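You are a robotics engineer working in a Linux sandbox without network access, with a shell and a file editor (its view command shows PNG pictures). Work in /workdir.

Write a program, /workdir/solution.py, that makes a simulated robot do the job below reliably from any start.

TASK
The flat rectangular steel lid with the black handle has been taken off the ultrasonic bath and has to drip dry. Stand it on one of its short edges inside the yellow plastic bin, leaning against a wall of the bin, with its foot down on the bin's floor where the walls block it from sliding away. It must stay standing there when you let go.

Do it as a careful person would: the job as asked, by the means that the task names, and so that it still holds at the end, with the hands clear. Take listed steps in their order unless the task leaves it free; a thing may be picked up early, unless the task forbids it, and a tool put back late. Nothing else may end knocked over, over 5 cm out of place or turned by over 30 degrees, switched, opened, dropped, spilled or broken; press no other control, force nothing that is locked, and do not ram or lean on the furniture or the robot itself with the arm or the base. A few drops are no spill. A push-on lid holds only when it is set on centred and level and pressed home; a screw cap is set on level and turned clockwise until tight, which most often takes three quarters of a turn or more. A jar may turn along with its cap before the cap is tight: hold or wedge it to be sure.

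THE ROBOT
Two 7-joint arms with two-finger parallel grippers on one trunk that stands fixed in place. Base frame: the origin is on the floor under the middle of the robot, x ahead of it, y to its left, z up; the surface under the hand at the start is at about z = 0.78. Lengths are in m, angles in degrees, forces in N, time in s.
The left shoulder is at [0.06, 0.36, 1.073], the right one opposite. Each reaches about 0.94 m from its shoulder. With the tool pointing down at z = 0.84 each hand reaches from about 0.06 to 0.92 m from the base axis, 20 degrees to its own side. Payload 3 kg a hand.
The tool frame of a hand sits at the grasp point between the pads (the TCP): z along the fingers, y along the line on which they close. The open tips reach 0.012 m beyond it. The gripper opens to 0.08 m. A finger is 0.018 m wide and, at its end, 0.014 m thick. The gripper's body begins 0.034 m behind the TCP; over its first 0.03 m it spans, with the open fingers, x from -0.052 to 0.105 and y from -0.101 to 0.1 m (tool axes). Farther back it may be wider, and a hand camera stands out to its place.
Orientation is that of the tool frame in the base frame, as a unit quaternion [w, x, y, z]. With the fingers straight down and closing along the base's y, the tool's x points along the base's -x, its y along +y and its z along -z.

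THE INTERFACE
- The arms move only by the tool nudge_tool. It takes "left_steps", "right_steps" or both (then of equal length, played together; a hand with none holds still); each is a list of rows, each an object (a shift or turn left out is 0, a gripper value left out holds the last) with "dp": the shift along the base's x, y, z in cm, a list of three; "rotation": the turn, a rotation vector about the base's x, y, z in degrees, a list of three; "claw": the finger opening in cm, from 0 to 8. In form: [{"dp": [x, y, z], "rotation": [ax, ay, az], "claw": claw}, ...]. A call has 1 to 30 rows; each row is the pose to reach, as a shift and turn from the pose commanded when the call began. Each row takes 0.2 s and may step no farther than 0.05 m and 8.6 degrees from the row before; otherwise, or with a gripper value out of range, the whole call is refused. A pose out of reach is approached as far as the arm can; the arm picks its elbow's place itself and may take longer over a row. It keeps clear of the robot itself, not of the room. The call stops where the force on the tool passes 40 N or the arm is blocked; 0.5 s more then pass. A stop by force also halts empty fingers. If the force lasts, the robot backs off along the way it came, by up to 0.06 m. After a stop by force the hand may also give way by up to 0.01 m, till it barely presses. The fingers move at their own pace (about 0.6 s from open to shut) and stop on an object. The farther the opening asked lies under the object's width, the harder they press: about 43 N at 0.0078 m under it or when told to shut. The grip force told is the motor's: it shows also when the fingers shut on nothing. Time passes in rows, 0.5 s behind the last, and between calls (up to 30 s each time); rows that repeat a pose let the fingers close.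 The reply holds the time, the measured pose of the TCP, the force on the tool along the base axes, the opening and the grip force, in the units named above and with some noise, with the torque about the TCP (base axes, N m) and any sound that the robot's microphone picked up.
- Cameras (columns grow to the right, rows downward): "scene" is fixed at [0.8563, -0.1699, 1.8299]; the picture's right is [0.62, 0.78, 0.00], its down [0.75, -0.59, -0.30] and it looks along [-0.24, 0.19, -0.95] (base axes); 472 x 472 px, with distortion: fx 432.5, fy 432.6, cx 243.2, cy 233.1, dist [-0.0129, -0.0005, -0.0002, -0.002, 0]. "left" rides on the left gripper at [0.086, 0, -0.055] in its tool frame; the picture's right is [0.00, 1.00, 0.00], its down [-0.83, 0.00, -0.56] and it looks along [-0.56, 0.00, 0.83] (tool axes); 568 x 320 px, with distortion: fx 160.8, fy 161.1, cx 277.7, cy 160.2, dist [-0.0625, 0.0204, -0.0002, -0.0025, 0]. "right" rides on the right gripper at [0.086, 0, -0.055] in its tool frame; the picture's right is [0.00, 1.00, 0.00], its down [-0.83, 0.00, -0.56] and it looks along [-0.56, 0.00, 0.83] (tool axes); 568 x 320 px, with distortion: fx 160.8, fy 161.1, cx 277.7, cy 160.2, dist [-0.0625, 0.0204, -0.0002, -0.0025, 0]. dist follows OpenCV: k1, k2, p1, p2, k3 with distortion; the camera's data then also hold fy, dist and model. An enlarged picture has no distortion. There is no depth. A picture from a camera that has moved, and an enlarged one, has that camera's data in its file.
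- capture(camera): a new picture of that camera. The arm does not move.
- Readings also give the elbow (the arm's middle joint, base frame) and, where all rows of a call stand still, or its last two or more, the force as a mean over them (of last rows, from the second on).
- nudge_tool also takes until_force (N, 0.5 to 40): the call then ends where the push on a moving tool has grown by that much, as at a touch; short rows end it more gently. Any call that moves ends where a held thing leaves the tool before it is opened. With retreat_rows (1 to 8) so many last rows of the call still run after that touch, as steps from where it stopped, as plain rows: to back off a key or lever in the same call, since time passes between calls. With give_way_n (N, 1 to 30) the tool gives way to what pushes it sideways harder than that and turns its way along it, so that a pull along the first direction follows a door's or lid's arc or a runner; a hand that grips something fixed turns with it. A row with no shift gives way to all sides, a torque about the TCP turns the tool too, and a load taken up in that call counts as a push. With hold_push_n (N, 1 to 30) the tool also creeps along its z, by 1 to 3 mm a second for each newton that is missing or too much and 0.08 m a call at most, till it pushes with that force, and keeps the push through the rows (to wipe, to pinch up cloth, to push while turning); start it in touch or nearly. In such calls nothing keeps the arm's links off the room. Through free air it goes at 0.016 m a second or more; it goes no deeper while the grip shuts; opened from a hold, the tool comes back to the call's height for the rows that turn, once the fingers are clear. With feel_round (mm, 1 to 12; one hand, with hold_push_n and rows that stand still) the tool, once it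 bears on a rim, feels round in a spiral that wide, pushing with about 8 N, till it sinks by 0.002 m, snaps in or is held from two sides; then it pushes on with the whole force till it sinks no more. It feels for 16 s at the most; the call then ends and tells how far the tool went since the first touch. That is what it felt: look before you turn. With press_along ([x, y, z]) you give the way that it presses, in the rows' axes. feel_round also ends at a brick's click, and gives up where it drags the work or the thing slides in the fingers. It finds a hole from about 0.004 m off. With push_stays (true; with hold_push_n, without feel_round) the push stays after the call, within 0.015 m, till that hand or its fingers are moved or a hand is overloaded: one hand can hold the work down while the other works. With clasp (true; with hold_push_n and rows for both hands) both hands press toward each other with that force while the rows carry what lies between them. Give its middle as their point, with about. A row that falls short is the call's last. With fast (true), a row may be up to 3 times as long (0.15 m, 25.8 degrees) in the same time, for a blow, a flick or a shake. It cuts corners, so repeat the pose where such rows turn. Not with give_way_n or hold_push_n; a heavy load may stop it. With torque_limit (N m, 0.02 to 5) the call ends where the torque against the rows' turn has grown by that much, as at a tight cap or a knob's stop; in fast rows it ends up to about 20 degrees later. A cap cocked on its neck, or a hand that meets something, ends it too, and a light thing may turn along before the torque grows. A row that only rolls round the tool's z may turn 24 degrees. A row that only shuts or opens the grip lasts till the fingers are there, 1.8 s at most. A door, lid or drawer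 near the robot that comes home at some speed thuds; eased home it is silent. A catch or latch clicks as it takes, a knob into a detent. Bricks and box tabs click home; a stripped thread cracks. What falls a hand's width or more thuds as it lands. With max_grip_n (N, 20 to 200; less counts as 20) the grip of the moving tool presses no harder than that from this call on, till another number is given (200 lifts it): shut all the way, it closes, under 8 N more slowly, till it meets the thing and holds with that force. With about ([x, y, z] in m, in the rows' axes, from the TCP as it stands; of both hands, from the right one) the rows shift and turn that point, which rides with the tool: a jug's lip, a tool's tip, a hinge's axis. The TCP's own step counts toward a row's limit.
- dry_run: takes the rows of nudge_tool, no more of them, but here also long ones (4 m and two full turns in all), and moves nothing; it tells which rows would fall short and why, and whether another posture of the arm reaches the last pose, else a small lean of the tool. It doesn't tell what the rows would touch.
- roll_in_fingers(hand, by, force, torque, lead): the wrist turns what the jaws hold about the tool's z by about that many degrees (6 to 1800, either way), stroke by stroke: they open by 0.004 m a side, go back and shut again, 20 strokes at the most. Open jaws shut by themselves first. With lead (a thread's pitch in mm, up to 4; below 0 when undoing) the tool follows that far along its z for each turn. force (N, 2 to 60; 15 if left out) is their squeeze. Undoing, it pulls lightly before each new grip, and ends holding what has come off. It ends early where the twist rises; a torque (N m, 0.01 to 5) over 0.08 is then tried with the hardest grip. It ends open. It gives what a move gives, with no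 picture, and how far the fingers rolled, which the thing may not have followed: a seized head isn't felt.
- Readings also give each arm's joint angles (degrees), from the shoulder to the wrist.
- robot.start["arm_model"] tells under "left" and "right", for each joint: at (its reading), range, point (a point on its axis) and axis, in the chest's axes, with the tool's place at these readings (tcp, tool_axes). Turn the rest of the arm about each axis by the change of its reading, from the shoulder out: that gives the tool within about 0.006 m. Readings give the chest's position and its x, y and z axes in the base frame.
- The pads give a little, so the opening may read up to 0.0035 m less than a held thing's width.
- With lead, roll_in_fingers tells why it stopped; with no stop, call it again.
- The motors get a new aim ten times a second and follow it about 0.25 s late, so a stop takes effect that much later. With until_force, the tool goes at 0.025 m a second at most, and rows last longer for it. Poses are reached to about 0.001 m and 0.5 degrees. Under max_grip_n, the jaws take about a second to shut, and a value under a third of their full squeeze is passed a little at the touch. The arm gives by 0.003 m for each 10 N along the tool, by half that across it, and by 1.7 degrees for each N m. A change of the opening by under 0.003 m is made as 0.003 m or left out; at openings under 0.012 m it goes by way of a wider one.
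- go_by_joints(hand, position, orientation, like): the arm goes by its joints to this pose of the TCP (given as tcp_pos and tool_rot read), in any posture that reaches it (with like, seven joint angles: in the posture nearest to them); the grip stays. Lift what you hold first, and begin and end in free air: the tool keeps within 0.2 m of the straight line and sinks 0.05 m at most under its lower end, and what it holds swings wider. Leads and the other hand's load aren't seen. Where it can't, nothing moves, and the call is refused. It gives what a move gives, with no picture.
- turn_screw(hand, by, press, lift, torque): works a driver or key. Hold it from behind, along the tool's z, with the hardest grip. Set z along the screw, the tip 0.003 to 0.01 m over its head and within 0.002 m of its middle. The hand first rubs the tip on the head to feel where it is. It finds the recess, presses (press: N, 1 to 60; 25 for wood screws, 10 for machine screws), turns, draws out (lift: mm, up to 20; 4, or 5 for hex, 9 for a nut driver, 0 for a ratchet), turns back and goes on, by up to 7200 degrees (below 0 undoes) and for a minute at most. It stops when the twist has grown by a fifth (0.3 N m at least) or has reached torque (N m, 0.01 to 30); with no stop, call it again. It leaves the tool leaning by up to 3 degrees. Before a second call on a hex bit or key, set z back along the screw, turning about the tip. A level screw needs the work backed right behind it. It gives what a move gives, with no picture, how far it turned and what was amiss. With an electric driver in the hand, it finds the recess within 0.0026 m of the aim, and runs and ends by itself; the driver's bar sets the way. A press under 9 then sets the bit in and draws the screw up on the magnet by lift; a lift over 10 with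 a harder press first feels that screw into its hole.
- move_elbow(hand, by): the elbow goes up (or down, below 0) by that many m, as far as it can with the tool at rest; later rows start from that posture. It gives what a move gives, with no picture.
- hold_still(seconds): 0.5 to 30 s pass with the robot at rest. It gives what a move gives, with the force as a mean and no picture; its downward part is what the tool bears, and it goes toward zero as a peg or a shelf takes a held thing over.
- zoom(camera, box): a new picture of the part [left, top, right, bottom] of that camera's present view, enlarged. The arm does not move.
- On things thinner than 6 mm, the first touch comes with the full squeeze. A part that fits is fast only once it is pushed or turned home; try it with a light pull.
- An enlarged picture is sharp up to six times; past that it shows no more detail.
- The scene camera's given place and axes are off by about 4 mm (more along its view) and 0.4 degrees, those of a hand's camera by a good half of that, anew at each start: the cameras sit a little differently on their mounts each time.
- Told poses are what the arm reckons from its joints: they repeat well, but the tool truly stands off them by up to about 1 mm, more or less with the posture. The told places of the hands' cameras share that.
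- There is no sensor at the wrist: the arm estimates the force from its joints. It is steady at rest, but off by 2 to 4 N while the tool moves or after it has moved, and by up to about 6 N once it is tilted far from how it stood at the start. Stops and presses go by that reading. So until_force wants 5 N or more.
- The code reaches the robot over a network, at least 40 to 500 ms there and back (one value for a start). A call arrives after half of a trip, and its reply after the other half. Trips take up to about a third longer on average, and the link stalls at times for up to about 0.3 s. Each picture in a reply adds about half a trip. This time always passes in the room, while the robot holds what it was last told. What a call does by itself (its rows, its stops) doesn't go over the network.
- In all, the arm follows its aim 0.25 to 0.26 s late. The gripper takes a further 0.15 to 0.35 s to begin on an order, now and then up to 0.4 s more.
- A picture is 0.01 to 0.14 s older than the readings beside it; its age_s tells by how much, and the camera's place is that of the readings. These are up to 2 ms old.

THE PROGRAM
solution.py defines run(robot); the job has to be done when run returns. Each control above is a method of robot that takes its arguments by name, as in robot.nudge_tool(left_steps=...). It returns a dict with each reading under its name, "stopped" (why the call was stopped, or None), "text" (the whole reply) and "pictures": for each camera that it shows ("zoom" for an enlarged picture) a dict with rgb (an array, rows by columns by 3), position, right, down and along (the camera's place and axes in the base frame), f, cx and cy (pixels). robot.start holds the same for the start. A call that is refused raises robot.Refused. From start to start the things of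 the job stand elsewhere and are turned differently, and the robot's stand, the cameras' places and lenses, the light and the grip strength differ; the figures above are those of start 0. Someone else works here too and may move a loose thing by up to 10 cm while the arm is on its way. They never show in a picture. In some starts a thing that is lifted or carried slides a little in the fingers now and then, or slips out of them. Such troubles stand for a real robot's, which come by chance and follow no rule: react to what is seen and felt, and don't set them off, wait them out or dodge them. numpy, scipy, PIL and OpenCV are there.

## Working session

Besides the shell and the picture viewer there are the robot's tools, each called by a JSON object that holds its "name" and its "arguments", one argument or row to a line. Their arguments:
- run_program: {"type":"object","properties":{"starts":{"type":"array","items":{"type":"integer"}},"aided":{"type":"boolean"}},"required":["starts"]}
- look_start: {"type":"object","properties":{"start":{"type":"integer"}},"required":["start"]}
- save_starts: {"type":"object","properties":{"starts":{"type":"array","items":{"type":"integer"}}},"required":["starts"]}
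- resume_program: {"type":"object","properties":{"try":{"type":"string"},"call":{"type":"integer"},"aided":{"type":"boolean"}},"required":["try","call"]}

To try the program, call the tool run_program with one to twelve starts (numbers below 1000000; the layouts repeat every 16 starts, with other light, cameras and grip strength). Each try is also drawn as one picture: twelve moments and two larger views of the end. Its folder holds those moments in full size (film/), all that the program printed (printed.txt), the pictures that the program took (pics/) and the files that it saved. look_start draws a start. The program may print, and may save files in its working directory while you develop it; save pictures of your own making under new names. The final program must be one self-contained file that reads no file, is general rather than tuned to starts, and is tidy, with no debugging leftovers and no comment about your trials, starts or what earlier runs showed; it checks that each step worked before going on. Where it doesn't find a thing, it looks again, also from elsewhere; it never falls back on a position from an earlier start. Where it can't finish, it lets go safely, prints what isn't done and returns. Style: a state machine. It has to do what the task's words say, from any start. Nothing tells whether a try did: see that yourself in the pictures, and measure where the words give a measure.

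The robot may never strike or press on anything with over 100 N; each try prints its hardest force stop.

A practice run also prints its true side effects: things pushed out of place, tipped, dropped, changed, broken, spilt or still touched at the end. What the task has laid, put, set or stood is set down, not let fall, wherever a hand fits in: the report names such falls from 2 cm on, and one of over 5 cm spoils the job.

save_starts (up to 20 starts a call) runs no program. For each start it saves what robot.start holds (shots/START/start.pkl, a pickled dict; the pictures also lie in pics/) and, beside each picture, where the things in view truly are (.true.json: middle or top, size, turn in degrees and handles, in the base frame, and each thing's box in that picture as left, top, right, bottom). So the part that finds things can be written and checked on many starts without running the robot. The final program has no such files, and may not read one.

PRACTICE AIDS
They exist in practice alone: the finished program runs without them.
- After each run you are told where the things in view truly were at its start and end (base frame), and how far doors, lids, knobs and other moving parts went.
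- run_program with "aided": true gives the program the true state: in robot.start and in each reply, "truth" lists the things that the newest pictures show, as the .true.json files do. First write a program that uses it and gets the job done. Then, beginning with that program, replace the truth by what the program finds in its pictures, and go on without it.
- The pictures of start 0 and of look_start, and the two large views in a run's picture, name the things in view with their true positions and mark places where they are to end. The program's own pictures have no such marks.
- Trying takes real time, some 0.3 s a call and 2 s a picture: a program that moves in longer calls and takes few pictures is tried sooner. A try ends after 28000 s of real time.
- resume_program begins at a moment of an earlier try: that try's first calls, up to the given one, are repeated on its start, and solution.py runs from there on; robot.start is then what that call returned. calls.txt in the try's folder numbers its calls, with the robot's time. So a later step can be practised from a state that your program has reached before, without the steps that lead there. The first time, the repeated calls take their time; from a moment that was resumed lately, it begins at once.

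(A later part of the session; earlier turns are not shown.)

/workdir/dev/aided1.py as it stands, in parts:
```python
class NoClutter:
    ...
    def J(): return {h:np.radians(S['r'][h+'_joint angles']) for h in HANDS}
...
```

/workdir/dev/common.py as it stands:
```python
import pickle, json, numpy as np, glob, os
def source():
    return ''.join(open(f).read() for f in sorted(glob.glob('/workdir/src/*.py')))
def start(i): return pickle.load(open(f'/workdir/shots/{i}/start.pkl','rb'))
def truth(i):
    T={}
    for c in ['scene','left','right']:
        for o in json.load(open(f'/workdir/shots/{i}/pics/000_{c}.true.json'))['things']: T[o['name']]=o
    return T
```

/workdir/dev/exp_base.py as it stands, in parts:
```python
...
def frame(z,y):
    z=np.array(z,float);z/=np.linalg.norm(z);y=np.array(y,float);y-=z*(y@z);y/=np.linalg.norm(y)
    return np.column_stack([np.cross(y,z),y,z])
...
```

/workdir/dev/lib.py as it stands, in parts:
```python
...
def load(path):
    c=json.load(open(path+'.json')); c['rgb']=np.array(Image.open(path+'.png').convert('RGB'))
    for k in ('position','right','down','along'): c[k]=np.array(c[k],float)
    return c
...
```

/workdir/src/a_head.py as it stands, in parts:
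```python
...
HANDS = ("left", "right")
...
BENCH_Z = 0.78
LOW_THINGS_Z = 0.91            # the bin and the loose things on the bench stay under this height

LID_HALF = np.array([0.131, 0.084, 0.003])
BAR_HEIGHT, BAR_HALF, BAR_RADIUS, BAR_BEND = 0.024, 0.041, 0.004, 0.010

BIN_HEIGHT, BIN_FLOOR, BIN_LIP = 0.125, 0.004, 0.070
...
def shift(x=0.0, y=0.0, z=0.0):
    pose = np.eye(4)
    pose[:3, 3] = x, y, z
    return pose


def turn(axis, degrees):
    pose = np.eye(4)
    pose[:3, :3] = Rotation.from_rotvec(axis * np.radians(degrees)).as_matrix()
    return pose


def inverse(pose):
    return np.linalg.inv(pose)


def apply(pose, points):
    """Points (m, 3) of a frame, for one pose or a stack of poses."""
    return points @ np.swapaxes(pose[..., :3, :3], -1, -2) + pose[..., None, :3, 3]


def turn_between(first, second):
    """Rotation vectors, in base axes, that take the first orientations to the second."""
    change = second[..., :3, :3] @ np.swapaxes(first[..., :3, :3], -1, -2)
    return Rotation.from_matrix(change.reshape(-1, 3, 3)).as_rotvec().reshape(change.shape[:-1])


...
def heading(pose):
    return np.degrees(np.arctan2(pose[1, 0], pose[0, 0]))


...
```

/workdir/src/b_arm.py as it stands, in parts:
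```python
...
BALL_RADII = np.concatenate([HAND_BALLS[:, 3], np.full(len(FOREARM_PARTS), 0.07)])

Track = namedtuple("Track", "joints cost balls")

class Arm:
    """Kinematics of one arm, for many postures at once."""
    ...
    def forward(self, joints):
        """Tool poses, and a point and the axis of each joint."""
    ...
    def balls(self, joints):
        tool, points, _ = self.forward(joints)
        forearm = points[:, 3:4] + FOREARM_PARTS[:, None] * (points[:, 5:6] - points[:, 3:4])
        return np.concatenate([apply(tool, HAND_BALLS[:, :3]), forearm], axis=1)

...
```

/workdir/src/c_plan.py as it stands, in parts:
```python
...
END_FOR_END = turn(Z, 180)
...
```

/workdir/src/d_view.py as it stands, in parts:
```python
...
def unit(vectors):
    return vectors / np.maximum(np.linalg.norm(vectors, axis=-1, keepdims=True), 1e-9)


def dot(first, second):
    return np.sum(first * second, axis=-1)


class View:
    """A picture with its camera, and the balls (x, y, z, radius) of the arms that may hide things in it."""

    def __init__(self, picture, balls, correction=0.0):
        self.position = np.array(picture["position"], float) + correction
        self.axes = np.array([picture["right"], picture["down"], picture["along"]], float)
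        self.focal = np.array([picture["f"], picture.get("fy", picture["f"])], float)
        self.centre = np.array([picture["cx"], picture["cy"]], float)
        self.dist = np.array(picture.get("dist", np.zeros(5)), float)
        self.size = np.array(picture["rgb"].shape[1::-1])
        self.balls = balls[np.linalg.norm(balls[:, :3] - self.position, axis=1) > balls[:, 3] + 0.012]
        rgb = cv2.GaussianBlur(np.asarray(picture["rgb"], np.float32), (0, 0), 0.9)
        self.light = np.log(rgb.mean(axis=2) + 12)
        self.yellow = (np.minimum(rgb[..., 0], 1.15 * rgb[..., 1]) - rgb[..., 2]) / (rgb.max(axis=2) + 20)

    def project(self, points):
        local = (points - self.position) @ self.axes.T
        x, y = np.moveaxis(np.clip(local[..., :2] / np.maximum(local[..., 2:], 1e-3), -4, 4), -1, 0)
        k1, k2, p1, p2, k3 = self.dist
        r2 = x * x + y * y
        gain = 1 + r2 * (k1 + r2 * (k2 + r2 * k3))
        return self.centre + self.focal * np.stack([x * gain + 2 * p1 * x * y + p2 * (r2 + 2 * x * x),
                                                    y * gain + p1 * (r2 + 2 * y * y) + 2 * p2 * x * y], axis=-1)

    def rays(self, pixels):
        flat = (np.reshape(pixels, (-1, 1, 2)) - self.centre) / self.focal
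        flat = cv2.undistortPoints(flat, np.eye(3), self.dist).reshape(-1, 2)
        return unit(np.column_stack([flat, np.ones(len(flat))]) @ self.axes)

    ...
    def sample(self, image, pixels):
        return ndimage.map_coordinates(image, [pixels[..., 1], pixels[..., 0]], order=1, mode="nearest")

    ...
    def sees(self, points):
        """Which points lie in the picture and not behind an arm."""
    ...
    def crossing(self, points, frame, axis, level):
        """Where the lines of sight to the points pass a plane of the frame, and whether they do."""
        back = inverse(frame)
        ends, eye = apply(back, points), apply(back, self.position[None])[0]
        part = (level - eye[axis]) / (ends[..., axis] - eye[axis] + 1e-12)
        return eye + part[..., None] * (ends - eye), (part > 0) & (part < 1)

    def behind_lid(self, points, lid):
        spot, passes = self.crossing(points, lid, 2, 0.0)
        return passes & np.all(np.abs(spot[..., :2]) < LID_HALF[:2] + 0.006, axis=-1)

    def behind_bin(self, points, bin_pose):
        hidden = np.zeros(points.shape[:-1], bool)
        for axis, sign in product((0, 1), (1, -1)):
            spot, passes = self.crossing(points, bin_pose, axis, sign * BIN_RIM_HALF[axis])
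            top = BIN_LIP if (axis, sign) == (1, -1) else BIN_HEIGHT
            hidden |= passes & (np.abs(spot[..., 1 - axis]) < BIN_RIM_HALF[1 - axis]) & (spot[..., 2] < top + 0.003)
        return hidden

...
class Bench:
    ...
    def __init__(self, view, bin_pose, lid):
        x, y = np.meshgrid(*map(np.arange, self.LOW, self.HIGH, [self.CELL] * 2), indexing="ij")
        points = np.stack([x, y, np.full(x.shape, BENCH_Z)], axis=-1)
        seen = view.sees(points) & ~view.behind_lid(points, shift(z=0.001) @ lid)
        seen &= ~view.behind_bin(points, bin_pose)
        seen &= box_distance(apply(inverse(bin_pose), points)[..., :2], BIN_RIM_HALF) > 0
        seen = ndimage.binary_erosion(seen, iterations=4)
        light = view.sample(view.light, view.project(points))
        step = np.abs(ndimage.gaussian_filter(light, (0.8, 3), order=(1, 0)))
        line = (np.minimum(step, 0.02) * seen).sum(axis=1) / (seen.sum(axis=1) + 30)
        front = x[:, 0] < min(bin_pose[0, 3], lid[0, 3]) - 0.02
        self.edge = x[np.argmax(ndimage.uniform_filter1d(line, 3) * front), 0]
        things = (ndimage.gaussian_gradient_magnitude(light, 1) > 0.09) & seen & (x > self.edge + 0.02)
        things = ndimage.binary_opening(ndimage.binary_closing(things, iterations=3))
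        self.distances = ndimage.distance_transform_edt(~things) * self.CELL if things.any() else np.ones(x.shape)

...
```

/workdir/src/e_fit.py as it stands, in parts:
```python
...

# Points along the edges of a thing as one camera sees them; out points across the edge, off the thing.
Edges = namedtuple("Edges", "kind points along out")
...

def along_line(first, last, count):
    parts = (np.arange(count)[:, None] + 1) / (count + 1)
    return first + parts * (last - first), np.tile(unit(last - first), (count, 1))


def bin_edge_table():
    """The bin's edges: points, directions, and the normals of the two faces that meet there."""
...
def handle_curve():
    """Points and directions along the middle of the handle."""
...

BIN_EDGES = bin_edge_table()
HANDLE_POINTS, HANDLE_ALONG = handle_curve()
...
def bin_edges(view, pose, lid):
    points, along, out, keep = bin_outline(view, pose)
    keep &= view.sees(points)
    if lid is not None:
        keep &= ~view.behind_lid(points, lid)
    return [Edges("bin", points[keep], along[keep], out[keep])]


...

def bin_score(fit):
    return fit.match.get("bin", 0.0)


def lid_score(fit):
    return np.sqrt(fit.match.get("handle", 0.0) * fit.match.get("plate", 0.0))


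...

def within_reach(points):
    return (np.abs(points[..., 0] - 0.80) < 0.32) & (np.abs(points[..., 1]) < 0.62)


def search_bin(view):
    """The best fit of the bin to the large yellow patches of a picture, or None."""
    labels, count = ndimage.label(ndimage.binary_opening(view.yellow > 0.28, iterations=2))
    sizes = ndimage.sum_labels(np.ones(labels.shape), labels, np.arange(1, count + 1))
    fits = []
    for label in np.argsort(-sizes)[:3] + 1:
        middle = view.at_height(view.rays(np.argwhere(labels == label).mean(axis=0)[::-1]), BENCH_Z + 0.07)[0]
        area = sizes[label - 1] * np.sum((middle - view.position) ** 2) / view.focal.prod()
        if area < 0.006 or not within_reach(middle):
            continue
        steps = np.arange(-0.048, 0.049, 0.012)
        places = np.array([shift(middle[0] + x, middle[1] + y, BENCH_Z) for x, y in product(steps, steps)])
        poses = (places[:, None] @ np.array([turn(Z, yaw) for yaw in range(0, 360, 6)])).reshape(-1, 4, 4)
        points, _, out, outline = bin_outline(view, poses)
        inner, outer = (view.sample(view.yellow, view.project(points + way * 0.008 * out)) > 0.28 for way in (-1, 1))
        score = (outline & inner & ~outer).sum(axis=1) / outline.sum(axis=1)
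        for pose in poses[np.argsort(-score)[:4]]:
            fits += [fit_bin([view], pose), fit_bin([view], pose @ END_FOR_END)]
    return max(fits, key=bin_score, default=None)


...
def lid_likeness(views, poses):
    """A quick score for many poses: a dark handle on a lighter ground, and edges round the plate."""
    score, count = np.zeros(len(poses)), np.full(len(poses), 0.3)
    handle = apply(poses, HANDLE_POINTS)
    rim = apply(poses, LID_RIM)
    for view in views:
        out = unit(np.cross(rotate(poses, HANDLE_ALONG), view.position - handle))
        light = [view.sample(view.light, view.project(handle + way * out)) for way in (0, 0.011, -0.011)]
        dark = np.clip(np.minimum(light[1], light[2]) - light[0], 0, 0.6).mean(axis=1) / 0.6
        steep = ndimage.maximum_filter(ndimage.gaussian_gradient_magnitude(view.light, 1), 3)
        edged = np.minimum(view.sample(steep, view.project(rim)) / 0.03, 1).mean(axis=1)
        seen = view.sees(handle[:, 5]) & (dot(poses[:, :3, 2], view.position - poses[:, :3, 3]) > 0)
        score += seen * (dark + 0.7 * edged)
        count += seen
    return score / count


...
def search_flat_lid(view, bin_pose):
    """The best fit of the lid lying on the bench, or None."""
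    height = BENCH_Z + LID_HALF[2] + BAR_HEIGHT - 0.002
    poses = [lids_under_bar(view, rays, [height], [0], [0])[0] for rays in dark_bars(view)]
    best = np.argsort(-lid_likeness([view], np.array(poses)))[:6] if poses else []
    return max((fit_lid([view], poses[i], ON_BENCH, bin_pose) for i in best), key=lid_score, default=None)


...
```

```bash
cd /workdir && cp -r src src_v1 && python3 - <<'E'
import re
p='src/d_view.py'; s=open(p).read()
a=s.index('class View:'); b=s.index('    def project(')
s=s[:a]+'''class View:
    """A picture with its camera, and the balls (x, y, z, radius) of the arms that may hide things in it."""

    def __init__(self, camera, picture, balls, mount):
        self.camera, self.mount = camera, mount
        self.position = np.array(picture["position"], float) + mount.correction
        self.axes = np.array([picture["right"], picture["down"], picture["along"]], float)
        self.focal = np.array([picture["f"], picture.get("fy", picture["f"])], float)
        self.centre = np.array([picture["cx"], picture["cy"]], float) - 0.5
        self.dist = np.array(picture.get("dist", np.zeros(5)), float)
        self.size = np.array(picture["rgb"].shape[1::-1])
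        self.balls = balls[np.linalg.norm(balls[:, :3] - self.position, axis=1) > balls[:, 3] + 0.012]
        rgb = cv2.GaussianBlur(np.asarray(picture["rgb"], np.float32), (0, 0), 0.9)
        self.light = np.log(rgb.mean(axis=2) + 12)
        self.yellow = (np.minimum(rgb[..., 0], 1.15 * rgb[..., 1]) - rgb[..., 2]) / (rgb.max(axis=2) + 20)

    def doubt(self, point):
        """How far off a thing at this point may seem, given how the camera sits on its mount."""
        return np.hypot(self.mount.metres, self.mount.radians * np.linalg.norm(point - self.position))

'''+s[b:]
s=s.replace('''class View:''','''# correction: what to add to a camera's told place; metres, radians: how far it may still be off
Mount = namedtuple("Mount", "correction metres radians")


class View:''')
s=s.replace('''    def behind_lid(self, points, lid):
        spot, passes = self.crossing(points, lid, 2, 0.0)
        return passes & np.all(np.abs(spot[..., :2]) < LID_HALF[:2] + 0.006, axis=-1)
''','''    def behind_lid(self, points, lid, margin=0.006):
        hidden = np.zeros(points.shape[:-1], bool)
        for face in (1, -1):
            spot, passes = self.crossing(points, lid, 2, face * (LID_HALF[2] + margin / 4))
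            hidden |= passes & np.all(np.abs(spot[..., :2]) < LID_HALF[:2] + margin, axis=-1)
        return hidden
''')
s=s.replace("~view.behind_lid(points, shift(z=0.001) @ lid)","~view.behind_lid(points, lid)")
a=s.index('        self.distances = ')
s=s[:a]+'''        tall = things & (x > self.edge + LOW_DEPTH)
        self.maps = np.stack([ndimage.distance_transform_edt(~marked) * self.CELL if marked.any() else np.ones(x.shape)
                              for marked in (things, tall)], axis=-1)

    def distances(self, points):
        """Level distances to the nearest thing, and to the nearest one that may be tall."""
        cells = np.clip(np.rint((points[..., :2] - self.LOW) / self.CELL).astype(int), 0,
                        np.array(self.maps.shape[:2]) - 1)
        return np.moveaxis(self.maps[cells[..., 0], cells[..., 1]], -1, 0)

    def gap(self, points):
        anything, tall = self.distances(points)
        return np.minimum(np.hypot(anything, np.maximum(points[..., 2] - LOW_THINGS_Z, 0)), tall)
'''
open(p,'w').write(s)

p='src/a_head.py'; s=open(p).read()
s=s.replace('''stay under this height
''','''stay under this height
LOW_DEPTH = 0.34               # farther back than this from the bench's front edge stand tall machines
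''')
open(p,'w').write(s)

p='src/e_fit.py'; s=open(p).read()
a=s.index('# Points along the edges'); b=s.index('def along_line')
s=s[:a]+'''# Points along edges of a thing as one camera sees them; out points across the edge, off the thing.
# part names what they belong to, and contrast how they show: "yellow", "dark" or "any".
Edges = namedtuple("Edges", "part contrast points along out")
# match: for each part, the share of its points in sight that lie on an edge of the picture
# offsets: for each camera, how far from the fitted pose the thing seems to it
Fit = namedtuple("Fit", "pose match offsets")

# How far a fit may move a frame: along its x, y, z in m and about them in radians.
ON_BENCH = np.array([0.03, 0.03, 1e-5, 1e-5, 1e-5, 0.3])
IN_FINGERS = np.array([0.012, 0.0015, 0.012, 0.025, 0.15, 0.025])
ANYWHERE = np.array([0.02, 0.02, 0.02, 0.2, 0.2, 0.2])


'''+s[b:]
a=s.index('BIN_EDGES = '); b=s.index('def within_reach')
s=s[:a]+'''def plate_edge_table():
    """The plate's edges: points, directions, and the normals of the two faces that meet there."""
    half, rows = LID_HALF - LID_BEVEL, []
    for axis, count in enumerate((13, 9, 1)):
        direction, first, second = np.roll(np.eye(3), -axis, axis=0)
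        for one, other in product((first, -first), (second, -second)):
            points, along = along_line(half * (one + other - direction), half * (one + other + direction), count)
            rows += [(p, a, one, other) for p, a in zip(points, along)]
    return [np.array(column) for column in zip(*rows)]


BIN_EDGES, PLATE_EDGES = bin_edge_table(), plate_edge_table()
HANDLE_POINTS, HANDLE_ALONG = handle_curve()


def rotate(pose, vectors):
    return vectors @ np.swapaxes(pose[..., :3, :3], -1, -2)


def bin_outline(view, poses):
    """For one pose or many: edge points, directions, ways out, and which lie on the outline."""
    points = apply(poses, BIN_EDGES[0])
    along, first, second = (rotate(poses, vectors) for vectors in BIN_EDGES[1:])
    sight = view.position - points
    out = unit(np.cross(along, sight))
    out *= np.sign(dot(out, first + second))[..., None]
    return points, along, out, dot(first, sight) * dot(second, sight) < 0


def bin_edges(view, pose, lid):
    points, along, out, keep = bin_outline(view, pose)
    keep &= view.sees(points)
    if lid is not None:
        keep &= ~view.behind_lid(points, lid)
    return [Edges("bin", "yellow", points[keep], along[keep], out[keep])]


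def plate_edges(eye):
    """The plate's edges that show from this point, in the lid's frame."""
    points, along, first, second = PLATE_EDGES
    sight = unit(eye - points)
    out = np.cross(along, sight)
    shows = (np.maximum(dot(first, sight), dot(second, sight)) > 0.1) & (np.linalg.norm(out, axis=1) > 0.25)
    sides = np.abs(along[:, 0]) > 0.5
    return [Edges(part, "any", points[keep], along[keep], unit(out[keep]))
            for part, keep in (("sides", shows & sides), ("ends", shows & ~sides))]


def handle_edges(eye):
    """The outline of the handle from this point, in the lid's frame: its flanks and its two ends."""
    sight = unit(eye - HANDLE_POINTS)
    out = np.cross(HANDLE_ALONG, sight)
    keep = np.linalg.norm(out, axis=1) > 0.5
    out = np.concatenate([unit(out[keep]), -unit(out[keep])])
    flanks = np.tile(HANDLE_POINTS[keep], (2, 1)) + BAR_RADIUS * out
    tips, ways = [], []
    for end in (X, -X):
        way = unit(end - sight[5] * (end @ sight[5]))
        last = np.argmax(-sight @ way / (sight @ sight[5]))
        for aside in (-0.5, 0.0, 0.5):
            ways.append(unit(way - sight[last] * (way @ sight[last]) + aside * np.cross(way, sight[last])))
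            tips.append(HANDLE_POINTS[last] + BAR_RADIUS * ways[-1])
    tips, ways = np.array(tips), np.array(ways)
    return [Edges("handle", "dark", flanks, np.tile(HANDLE_ALONG[keep], (2, 1)), out),
            Edges("ends", "dark", tips, 0.3 * unit(np.cross(ways, eye - tips)), ways)]


def lid_edges(view, pose, bin_pose):
    eye = apply(inverse(pose), view.position[None])[0]
    edges = []
    for part, contrast, points, along, out in plate_edges(eye) + handle_edges(eye):
        points = apply(pose, points)
        keep = view.sees(points)
        if contrast == "dark":
            keep &= ~view.behind_lid(points, pose, 0.0)
        if bin_pose is not None:
            keep &= ~view.behind_bin(points, bin_pose)
        edges.append(Edges(part, contrast, points[keep], rotate(pose, along)[keep], rotate(pose, out)[keep]))
    return edges


def edge_marks(view, edges, reach):
    """Search the picture across each edge point.

    Gives the offsets in m and the strengths of the likeliest edges, and the size of a pixel there.
    """
    pixels = view.project(edges.points)
    across = (view.project(edges.points + 1e-4 * edges.out) - pixels) / 1e-4
    lengthwise = (view.project(edges.points + 1e-4 * edges.along) - pixels) / 1e-4
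    offsets = np.linspace(-reach, reach, 2 * int(reach / 0.0005) + 1)
    spread = np.linspace(-1, 1, 7) * (0.002 if edges.contrast == "dark" else 0.005)
    spots = (pixels[:, None, None] + offsets[:, None, None] * across[:, None, None]
             + spread[:, None] * lengthwise[:, None, None])
    profile = view.sample(view.yellow if edges.contrast == "yellow" else view.light, spots).mean(axis=2)
    pixel = 1 / np.linalg.norm(across, axis=1)
    width = max(np.median(pixel) / 0.0005, 1.0)
    rise = ndimage.gaussian_filter1d(profile, 0.6 * width, axis=1, order=1, mode="nearest") * width
    rise = {"yellow": -rise / 0.04, "dark": rise / 0.06, "any": np.abs(rise) / 0.015}[edges.contrast]
    peaks = np.where((rise == ndimage.maximum_filter1d(rise, 5, axis=1)) & (rise > 0), rise, 0)
    peaks[:, [0, -1]] = 0
    best = np.argsort(-peaks, axis=1)[:, :4]
    peaks = np.take_along_axis(peaks, best, axis=1)
    return offsets[best], peaks ** 2 / (1 + peaks ** 2) * np.sqrt(peaks / (peaks[:, :1] + 1e-9)), pixel


def moved(pose, change):
    step = shift(*change[:3])
    step[:3, :3] = Rotation.from_rotvec(change[3:6]).as_matrix()
    return pose @ step


def fit_edges(views, edges_of, pose, freedom, reaches=(0.016, 0.008, 0.005)):
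    """Move a frame till a thing's edges lie on edges of the pictures; each camera may be a little off."""
    freedom = np.concatenate([freedom, np.repeat([view.doubt(pose[:3, 3]) for view in views], 3)])
    total, match = np.zeros(len(freedom)), {}
    for reach in reaches:
        found = []
        for index, view in enumerate(views):
            seeming = shift(*total[6:].reshape(-1, 3)[index]) @ pose
            for edges in edges_of(view, seeming):
                if len(edges.points):
                    out = edges.out @ pose[:3, :3]
                    slopes = np.hstack([out, np.cross(apply(inverse(seeming), edges.points), out),
                                        np.kron(np.eye(len(views))[index], edges.out)])
                    found.append((np.full(len(out), edges.part), slopes, *edge_marks(view, edges, reach)))
        if not found:
            return Fit(pose, {}, {})
        parts, slopes, offsets, strengths, pixel = map(np.concatenate, zip(*found))
        change = np.zeros(len(freedom))
        for blur in np.geomspace(reach / 2, max(reach / 6, 0.001), 8):
            weights = strengths * np.exp(-0.5 * ((offsets - (slopes @ change)[:, None]) / blur) ** 2)
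            weights /= (weights.sum(axis=1, keepdims=True) + 0.15) * (0.002 ** 2 + pixel[:, None] ** 2)
            change = np.linalg.solve(slopes.T @ (weights.sum(axis=1)[:, None] * slopes) + np.diag(freedom ** -2.0),
                                     slopes.T @ dot(weights, offsets) - total / freedom ** 2)
        pose, total = moved(pose, change), total + change
        near = np.abs(offsets - (slopes @ change)[:, None]) < 0.0014 + 0.7 * pixel[:, None]
        hits = (strengths * near).max(axis=1)
        match = {part: hits[parts == part].sum() / ((parts == part).sum() + 2) for part in set(parts)}
    return Fit(pose, match, dict(zip((view.camera for view in views), total[6:].reshape(-1, 3))))


def score(fit):
    """From 0 to 1; a thing scores well only if all its parts in sight do."""
    return np.prod(list(fit.match.values())) ** (1 / len(fit.match)) if fit.match else 0.0


def fit_bin(views, pose, lid=None):
    return fit_edges(views, lambda view, pose: bin_edges(view, pose, lid), pose, ON_BENCH)


def fit_lid(views, pose, freedom, bin_pose=None):
    return fit_edges(views, lambda view, pose: lid_edges(view, pose, bin_pose), pose, freedom)


def fit_held_lid(views, tool, hold, bin_pose):
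    """The lid in the fingers, where it may have slid or swung about the line on which they close."""
    lid = inverse(hold)
    fits = []
    for x, z, degrees in [(0, 0, 0), (0, 0, 6), (0, 0, -6), (0, 0, 13), (0, 0, -13),
                          (0.012, 0, 0), (-0.012, 0, 0), (0, 0.012, 0)]:
        guess = tool @ shift(x, 0, z) @ turn(Y, degrees)
        fits.append(fit_edges(views, lambda view, pose: lid_edges(view, pose @ lid, bin_pose), guess, IN_FINGERS))
    best = max(fits, key=score)
    best = fits[0] if score(fits[0]) > score(best) - 0.03 else best
    return best._replace(pose=best.pose @ lid)


'''+s[b:]
s=s.replace('bin_score','score').replace('lid_score','score')
s=s.replace("        score = (outline & inner & ~outer)","        cover = (outline & inner & ~outer)").replace("np.argsort(-score)[:4]","np.argsort(-cover)[:4]")
s=s.replace("    score, count = np.zeros","    likeness, count = np.zeros").replace("        score += seen","        likeness += seen").replace("    return score / count","    return likeness / count")
open(p,'w').write(s)
p='src/a_head.py'; s=open(p).read()
s=s.replace('''0.084, 0.003])
''','''0.084, 0.003])
LID_BEVEL = 0.0005
''')
open(p,'w').write(s)

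p='src/b_arm.py'; s=open(p).read()
s=s.replace('''Track = namedtuple''','''
def finger_balls(opening):
    return np.array([(0, side * (opening / 2 + out), z, radius) for side in (1, -1)
                     for out, z, radius in ((0.007, 0.004, 0.012), (0.011, -0.012, 0.013), (0.016, -0.028, 0.016))])


Track = namedtuple''')
open(p,'w').write(s)
E
cat > dev/t_vis.py <<'E'
import sys,time; sys.path.insert(0,'/workdir/dev')
from common import *
exec(source())
from PIL import Image
np.set_printoptions(precision=1,suppress=True,linewidth=200)
def balls_of(arms,J,W=None):
    out=[]
    for h in HANDS:
        j=np.radians(J[h])[None]; f=finger_balls(W[h] if W else 0.03)
        out+=[np.column_stack([arms[h].balls(j)[0],BALL_RADII]),np.column_stack([apply(arms[h].forward(j)[0][0],f[:,:3]),f[:,3]])]
    return np.concatenate(out)
def mk(cam,pic,B): return View(cam,pic,B,Mount(0,0.004,0.007) if cam=='scene' else Mount(0,0.0018,0.005))
def err(P,T,mod=180): return np.round([*(1000*(P[:2,3]-T['centre'][:2])),(heading(P)-T['yaw']+mod/2)%mod-mod/2],1)
def ms(f): return '/'.join(f'{f.match.get(k,-1):.2f}' for k in ('handle','sides','ends'))
if __name__=='__main__':
  for i in map(int,sys.argv[1:]):
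    s=start(i); T=truth(i); arms={h:Arm(s,h) for h in HANDS}
    B=balls_of(arms,{h:s[h+'_joint angles'] for h in HANDS},{h:.08 for h in HANDS})
    out=[i]; V=[mk(c,s['pictures'][c],B) for c in ('scene','right','left')]; t=time.time()
    for v in V:
        b=search_bin(v); l=search_flat_lid(v,b and b.pose)
        if b: b=max((fit_bin(V,b.pose@e) for e in (np.eye(4),END_FOR_END)),key=score)
        if l: l=fit_lid(V,l.pose,ON_BENCH,b and b.pose)
        out+=['|',v.camera[0]]+(['B',err(b.pose,T['parts bin'],360),f'{score(b):.2f}'] if b else ['noB'])+(['L',err(l.pose,T['bath lid']),ms(l)] if l else ['noL'])
    print(*out,f'{time.time()-t:.1f}s',flush=True)
E
cat > dev/t_log.py <<'E'
import sys,time; sys.path.insert(0,'/workdir/dev')
from t_vis import *
from itertools import groupby
for d in sorted(glob.glob('runs/010_*')+['runs/006_start11']):
    i=int(d.split('start')[1])%16; s=start(i); arms={h:Arm(s,h) for h in HANDS}
    log=pickle.load(open(glob.glob(d+'/**/log.pkl',recursive=True)[0],'rb'))
    for tag,es in groupby(log,lambda e:e['tag']):
        if tag not in sys.argv[1:]: continue
        es=list(es); e=es[-1]
        T=e['T']; L=T['bath lid']; Bn=T['parts bin']
        b=shift(*Bn['centre'][:2],0.78)@turn(Z,Bn['yaw'])
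        W={'left':.032 if tag in ('pre','held','over') else .008,'right':.006 if tag in ('held','over','low') else .05}
        V=[mk(x['cam'],x['pic'],balls_of(arms,e['joints'],W)) for x in es]
        flat=e['belief'] is None
        lid=shift(*L['centre'][:2],0.783)@turn(Z,L['yaw']) if flat else e['belief']
        t=time.time()
        f=fit_bin(V,b,lid)
        if flat or tag in ('gripped','end'): l=fit_lid(V,lid,ANYWHERE if tag=='end' else ON_BENCH,b)
        else:
            tool=e['tools']['left' if tag in ('meet','come') else 'right']; l=fit_held_lid(V,tool,inverse(lid)@tool,b)
        c=apply(l.pose,np.array([[0,0,.0125]]))[0]-L['centre']
        print(d[-7:],tag,'bin',err(f.pose,Bn,360),f'{score(f):.2f}','lid',1000*c,np.degrees(turn_between(lid,l.pose)@lid[:3,:3]),ms(l),f'{time.time()-t:.1f}')
E
python3 dev/t_vis.py $(seq 0 15); python3 dev/t_log.py pre gripped come over end | sort -k2,2 -s
```

```text
0 | s B [-3.3 -0.9  0.1] 0.90 L [1.6 2.6 0.3] 0.81/0.79/0.81 | r B [-3.4 -0.9  0.2] 0.91 L [1.6 2.7 0.3] 0.81/0.79/0.80 | l B [-3.4 -0.9  0.2] 0.90 L [1.7 2.7 0.3] 0.81/0.79/0.80 2.4s
1 | s B [-6.4  0.2 -0.2] 0.89 L [-3.4 -1.1 -0.1] 0.77/0.78/0.69 | r B [-6.5  0.3 -0.2] 0.89 L [-3.5 -1.4 -0.2] 0.77/0.79/0.68 | l B [-6.5  0.3 -0.2] 0.89 L [-3.3 -1.3 -0.3] 0.77/0.78/0.70 2.5s
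2 | s B [0.7 2.6 0.1] 0.85 L [ 3.2 -0.1 -0.6] 0.82/0.69/0.82 | r B [0.7 2.5 0. ] 0.85 L [ 189.9 -450.3  -84.8] 0.66/0.60/0.43 | l B [0.7 2.6 0.1] 0.85 L [ 3.4 -0.1 -0.6] 0.82/0.69/0.82 3.1s
3 | s B [-2.8  2.7 -0. ] 0.88 L [-1.   2.7  0.4] 0.85/0.83/0.78 | r B [-2.9  2.5  0. ] 0.88 L [-1.   2.7  0.4] 0.85/0.83/0.78 | l B [-3.   2.6  0. ] 0.88 L [-1.   2.7  0.4] 0.85/0.83/0.78 2.5s
4 | s B [-6.3  1.4  0.1] 0.83 L [-4.1  0.5  0.7] 0.80/0.81/0.73 | r B [-6.3  1.4  0. ] 0.83 L [  33.9 -624.9    6.3] 0.36/0.70/0.58 | l B [-6.4  1.3  0. ] 0.83 L [-4.2  0.5  0.7] 0.80/0.81/0.73 2.1s
5 | s B [-5.9  0.6 -0.6] 0.88 L [-4.   0.9  0.2] 0.85/0.89/0.81 | r B [-5.8  0.8 -0.6] 0.87 L [-4.1  1.   0.2] 0.86/0.89/0.80 | l B [-5.9  0.6 -0.6] 0.88 L [-4.1  0.9  0.2] 0.85/0.89/0.80 1.7s
6 | s B [-0.4  1.2 -0.5] 0.87 L [-1.8  0.9  0.1] 0.81/0.83/0.81 | r B [-0.4  1.1 -0.5] 0.85 L [-1.7  1.   0.1] 0.80/0.83/0.80 | l B [-0.3  1.2 -0.5] 0.85 L [-1.9  0.7  0.1] 0.81/0.83/0.82 3.0s
7 | s B [-0.7  1.   0.1] 0.85 L [5.3 1.9 0.1] 0.84/0.76/0.69 | r B [-0.8  1.   0.1] 0.84 L [ 256.  -270.2   78.9] 0.38/0.80/0.46 | l B [-0.7  1.1  0.1] 0.85 L [5.1 1.8 0.1] 0.84/0.76/0.70 2.1s
8 | s B [-5.5 -1.7 -0. ] 0.86 L [-4.2 -3.9 -0.3] 0.77/0.75/0.72 | r B [-5.6 -1.7  0. ] 0.86 L [-4.3 -3.9 -0.3] 0.76/0.74/0.72 | l B [-5.6 -1.7 -0. ] 0.86 L [-4.3 -4.1 -0.2] 0.76/0.75/0.72 1.7s
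9 | s B [-0.3  1.9  0.4] 0.84 L [-1.1  2.2  0.3] 0.82/0.77/0.83 | r B [-0.4  2.1  0.4] 0.84 L [-1.   2.3  0.3] 0.82/0.77/0.83 | l B [-0.2  2.1  0.3] 0.84 L [-1.1  2.3  0.3] 0.82/0.77/0.83 2.3s
10 | s B [-2.3 -0.8 -0.4] 0.82 L [ 0.4 -3.5 -0.6] 0.76/0.89/0.80 | r B [-2.4 -0.8 -0.5] 0.82 L [ -70.8 -753.    52.7] 0.49/0.41/0.66 | l B [-2.4 -0.7 -0.5] 0.85 L [ 0.3 -3.5 -0.6] 0.76/0.89/0.80 2.8s
11 | s B [-3.3 -3.  -0. ] 0.88 L [ 0.2 -1.1 -0.3] 0.80/0.84/0.79 | r B [-3.8 -3.   0. ] 0.88 L [ 0.1 -1.1 -0.3] 0.81/0.83/0.79 | l noB L [ 0.  -1.2 -0.2] 0.80/0.83/0.80 1.8s
12 | s B [-3.3  1.1  0.1] 0.88 L [-2.1  0.1  0.5] 0.79/0.75/0.82 | r B [-3.3  1.1  0.1] 0.88 L [-2.1  0.1  0.4] 0.80/0.75/0.82 | l B [-3.2  1.1  0.1] 0.88 L [-2.2  0.2  0.4] 0.80/0.75/0.82 2.6s
13 | s B [-3.6  1.4  0.3] 0.88 L [-3.4  1.3  0.8] 0.81/0.78/0.86 | r B [-3.6  1.4  0.3] 0.88 L [-3.4  1.3  0.8] 0.81/0.78/0.86 | l B [-3.6  1.4  0.3] 0.88 L [-3.4  1.3  0.8] 0.81/0.78/0.86 2.5s
14 | s B [-2.7 -1.4 -0.9] 0.87 L [-1.7 -2.7 -0.4] 0.86/0.79/0.73 | r B [-2.7 -1.4 -0.9] 0.87 L [-1.9 -2.9 -0.3] 0.86/0.79/0.75 | l B [-2.8 -1.4 -0.9] 0.87 L [-2.  -2.9 -0.3] 0.86/0.78/0.75 2.7s
15 | s B [-4.7 -4.2 -0.4] 0.87 L [-0.8  0.2  0.2] 0.79/0.71/0.74 | r B [-4.7 -4.1 -0.4] 0.86 L [-0.7  0.2  0.2] 0.80/0.71/0.78 | l B [-12.1 -30.9 -89.5] 0.44 L [-6.  -2.9  0. ] 0.82/0.73/0.78 2.7s
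start11 come bin [-3.4  1.9  0.1] 0.87 lid [-0.5  3.8 -3.8] [ 0.4 -0.5  0. ] 0.68/0.86/0.80 0.3
start17 come bin [ 1.5  4.8 -0.2] 0.73 lid [-1.4  6.  -0.8] [0.2 0.7 0.1] 0.75/0.86/0.73 0.3
start18 come bin [0.6 4.9 0. ] 0.83 lid [-2.9  7.2 -1.9] [ 0.  -0.4  0.2] 0.66/0.89/0.78 0.3
start19 come bin [ 2.3 -1.7 -0.3] 0.90 lid [-0.3  1.9  0.6] [ 0.3 -0.2  0.4] 0.68/0.73/0.76 0.4
start20 come bin [-5.  -3.7 -0.3] 0.73 lid [ 0.1  0.7 -2.7] [ 0.1 -0.6  0.2] 0.68/0.72/0.83 0.3
start21 come bin [-5.3 -2.8 -0.4] 0.88 lid [-0.5  1.7 -1.3] [ 0.   1.  -0.9] 0.63/0.82/0.72 0.3
start11 end bin [-0.7 -0.2  0.2] 0.83 lid [-1.5 -1.6 -2.5] [0.2 0.2 0.1] 0.78/0.84/0.79 0.1
start17 end bin [-1.9  0.1  0.1] 0.83 lid [-3.2 -1.4 -1.2] [ 2.1 -3.1 -0.6] 0.77/0.81/0.90 0.1
start18 end bin [-4.  -1.1 -0.4] 0.85 lid [-0.7 -5.3 -2.8] [-0.3 -2.8  0.9] 0.83/0.88/0.81 0.1
start19 end bin [-1.4  2.6  0.3] 0.88 lid [ 3.2  5.9 -2.1] [ 1.  -2.  -0.3] 0.75/0.80/0.80 0.1
start20 end bin [-2.3  5.9  0.5] 0.80 lid [ 5.5  1.7 -7.6] [ 1.5 -0.4  0.1] 0.79/0.92/0.76 0.1
start21 end bin [-3.8  2.  -0.1] 0.86 lid [-1.1 -1.4  0.9] [-0.7  0.2  0. ] 0.81/0.92/0.72 0.0
start11 gripped bin [-0.6 -0.6  0.5] 0.00 lid [-3.4  3.3 -0.6] [0.  0.  0.2] 0.72/0.73/0.44 0.0
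start16 gripped bin [0. 0. 0.] 0.00 lid [ 0.7 -1.1  0.4] [-0.   0.  -0.1] 0.74/0.76/0.43 0.0
start17 gripped bin [-2.3 -4.9  4.8] 0.73 lid [-0.5  2.2 -0.7] [0.  0.  0.4] 0.65/0.66/0.66 0.0
start18 gripped bin [-1.1 -4.8 -3.4] 0.09 lid [-6.3 -2.1 -0.7] [-0.  0. -0.] 0.73/0.75/0.36 0.0
start19 gripped bin [ 13.3 -11.3   1.1] 0.52 lid [-0.8  0.6 -0.4] [0.  0.  0.5] 0.74/0.80/0.35 0.0
start20 gripped bin [0. 0. 0.] 0.00 lid [ 1.3  0.1 -0.7] [0.  0.  0.5] 0.73/0.85/0.43 0.0
start21 gripped bin [-3.1  0.2  0. ] 0.56 lid [-0.3  1.2 -0.5] [-0.   0.  -0.1] 0.71/0.81/0.43 0.0
start22 gripped bin [-3.5  9.3  0.3] 0.15 lid [ 13.  -98.7  -1.9] [  0.   -0.  -10.5] 0.28/0.23/0.29 0.0
start23 gripped bin [-2.6 11.9  2.4] 0.52 lid [95.7 53.1 -0.4] [ 0.  -0.   7.7] 0.44/0.52/0.61 0.0
start11 over bin [-2.5  0.8  0. ] 0.88 lid [-0.5  1.7 -3.1] [ 0.2 -0.7  0.2] 0.77/0.85/0.75 0.3
start17 over bin [-2.4 -1.1 -0.7] 0.71 lid [ 1.6 -0.1 -3.6] [ 0.3 -1.2  0.6] 0.72/0.82/0.78 0.3
start18 over bin [-0.4 -2.8 -0.2] 0.79 lid [-0.4  1.5 -3.6] [ 0.6 -1.3  1.4] 0.79/0.91/0.75 0.4
start19 over bin [-4.5  1.5  0.1] 0.79 lid [-0.8  3.8  1.7] [ 0.8 -0.7 -0.1] 0.80/0.67/0.82 0.3
start20 over bin [-3.1  1.4 -0.3] 0.86 lid [ 2.4  3.6 -4.2] [ 0.3 -0.5  0.8] 0.73/0.87/0.73 0.3
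start21 over bin [-1.2 -3.2 -0.6] 0.84 lid [ 1.2  4.4 -3.1] [-0.3 -0.2  0.5] 0.81/0.93/0.79 0.3
start11 pre bin [-1.1  2.9  0.2] 0.77 lid [-2.4  1.7 -0.5] [-0.   0.   0.1] 0.87/0.83/0.78 0.0
start16 pre bin [-1.2  2.6  0. ] 0.90 lid [ 2.4 -0.5 -0.5] [0.  0.  0.1] 0.85/0.90/0.62 0.0
start17 pre bin [-1.   4.7 -0.3] 0.73 lid [-0.4  0.3 -0.5] [ 0.  -0.   0.1] 0.91/0.83/0.68 0.0
start18 pre bin [ 0.  -2.1 -0. ] 0.72 lid [-10.9  -0.3  -0.5] [ 0.  -0.  -1.2] 0.77/0.48/0.40 0.0
start19 pre bin [ 8.  -2.8 -0.1] 0.82 lid [ 2.   0.3 -0.5] [-0.   0.   0.5] 0.85/0.83/0.63 0.0
start20 pre bin [3.  6.3 0.1] 0.80 lid [ 1.6 -0.4 -0.5] [-0.   0.   0.3] 0.92/0.77/0.72 0.0
start21 pre bin [-1.7 -2.1 -0.2] 0.85 lid [ 6.2  7.8 -0.5] [-0.  -0.  -0.2] 0.76/0.84/0.57 0.0
start22 pre bin [ 2.2  4.4 -0. ] 0.65 lid [ 2.9 -1.1 -0.5] [0.  0.  0.2] 0.86/0.88/0.60 0.0
start23 pre bin [4.9 4.6 0. ] 0.76 lid [ 0.2  2.1 -0.5] [0.  0.  0.4] 0.84/0.79/0.52 0.0
```

```bash
cd /workdir && cat > dev/t_model.py <<'E'
import sys,time; sys.path.insert(0,'/workdir/dev')
from t_vis import *
P,A,F1,F2=BIN_EDGES
def name(i):
    p=P[i]; w=F1[i]
    wall='long' if abs(w[0])>.5 else ('back' if w[1]>0 else 'front')
    if abs(A[i][2])>.5: return 'vert_'+('back' if p[1]>0 else 'front')
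    return wall+('_top' if F2[i][2]>0 else '_base')
N=np.array([name(i) for i in range(len(P))]); R={}
def add(cam,v,b,lid):
    pts,al,out,keep=bin_outline(v,b); keep&=v.sees(pts)&~v.behind_lid(pts,lid)
    if keep.sum()<3: return
    o,st,px=edge_marks(v,Edges('bin','yellow',pts[keep],al[keep],out[keep]),0.012)
    for n in set(N[keep]):
        m=(N[keep]==n)&(st[:,0]>.5)
        if m.sum()>2:
            up=np.mean(out[keep][m][:,2]); R.setdefault((n,'scene' if cam=='scene' else 'hand','up' if up>.3 else 'down' if up<-.3 else 'level'),[]).append(np.median(o[m,0])*1000)
for i in range(16):
    s=start(i); T=truth(i); arms={h:Arm(s,h) for h in HANDS}
    B=balls_of(arms,{h:s[h+'_joint angles'] for h in HANDS},{h:.08 for h in HANDS})
    L=T['bath lid']; Bn=T['parts bin']
    lid=shift(*L['centre'][:2],0.783)@turn(Z,L['yaw']); b=shift(*Bn['centre'][:2],0.78)@turn(Z,Bn['yaw'])
    for cam in ('scene','right','left'): add(cam,mk(cam,s['pictures'][cam],B),b,lid)
for k in sorted(R): print(k,len(R[k]),f'{np.mean(R[k]):.1f} +- {np.std(R[k])/len(R[k])**.5:.1f}')
E
python3 dev/t_model.py
```

```text
(np.str_('back_base'), 'hand', 'down') 16 0.6 +- 0.6
(np.str_('back_base'), 'hand', 'level') 2 0.0 +- 1.8
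(np.str_('back_top'), 'hand', 'level') 3 3.5 +- 0.4
(np.str_('back_top'), 'hand', 'up') 9 -0.0 +- 0.7
(np.str_('back_top'), 'scene', 'level') 13 -1.3 +- 1.1
(np.str_('back_top'), 'scene', 'up') 3 -1.7 +- 1.8
(np.str_('front_base'), 'hand', 'down') 7 3.2 +- 0.7
(np.str_('front_base'), 'hand', 'level') 1 -4.0 +- 0.0
(np.str_('front_base'), 'scene', 'level') 3 -4.5 +- 1.0
(np.str_('front_top'), 'hand', 'level') 3 4.3 +- 0.7
(np.str_('front_top'), 'hand', 'up') 21 3.1 +- 0.7
(np.str_('front_top'), 'scene', 'level') 13 3.2 +- 1.4
(np.str_('long_base'), 'hand', 'down') 20 1.2 +- 0.5
(np.str_('long_base'), 'hand', 'level') 9 4.5 +- 0.9
(np.str_('long_base'), 'scene', 'level') 10 4.1 +- 1.4
(np.str_('long_top'), 'hand', 'level') 3 3.2 +- 0.1
(np.str_('long_top'), 'hand', 'up') 28 2.3 +- 0.5
(np.str_('long_top'), 'scene', 'level') 12 -2.5 +- 1.1
(np.str_('long_top'), 'scene', 'up') 4 -2.9 +- 2.1
(np.str_('vert_back'), 'hand', 'level') 30 3.9 +- 0.5
(np.str_('vert_back'), 'scene', 'level') 10 4.1 +- 1.4
(np.str_('vert_front'), 'hand', 'level') 27 3.3 +- 0.5
(np.str_('vert_front'), 'scene', 'level') 12 3.5 +- 1.3
```

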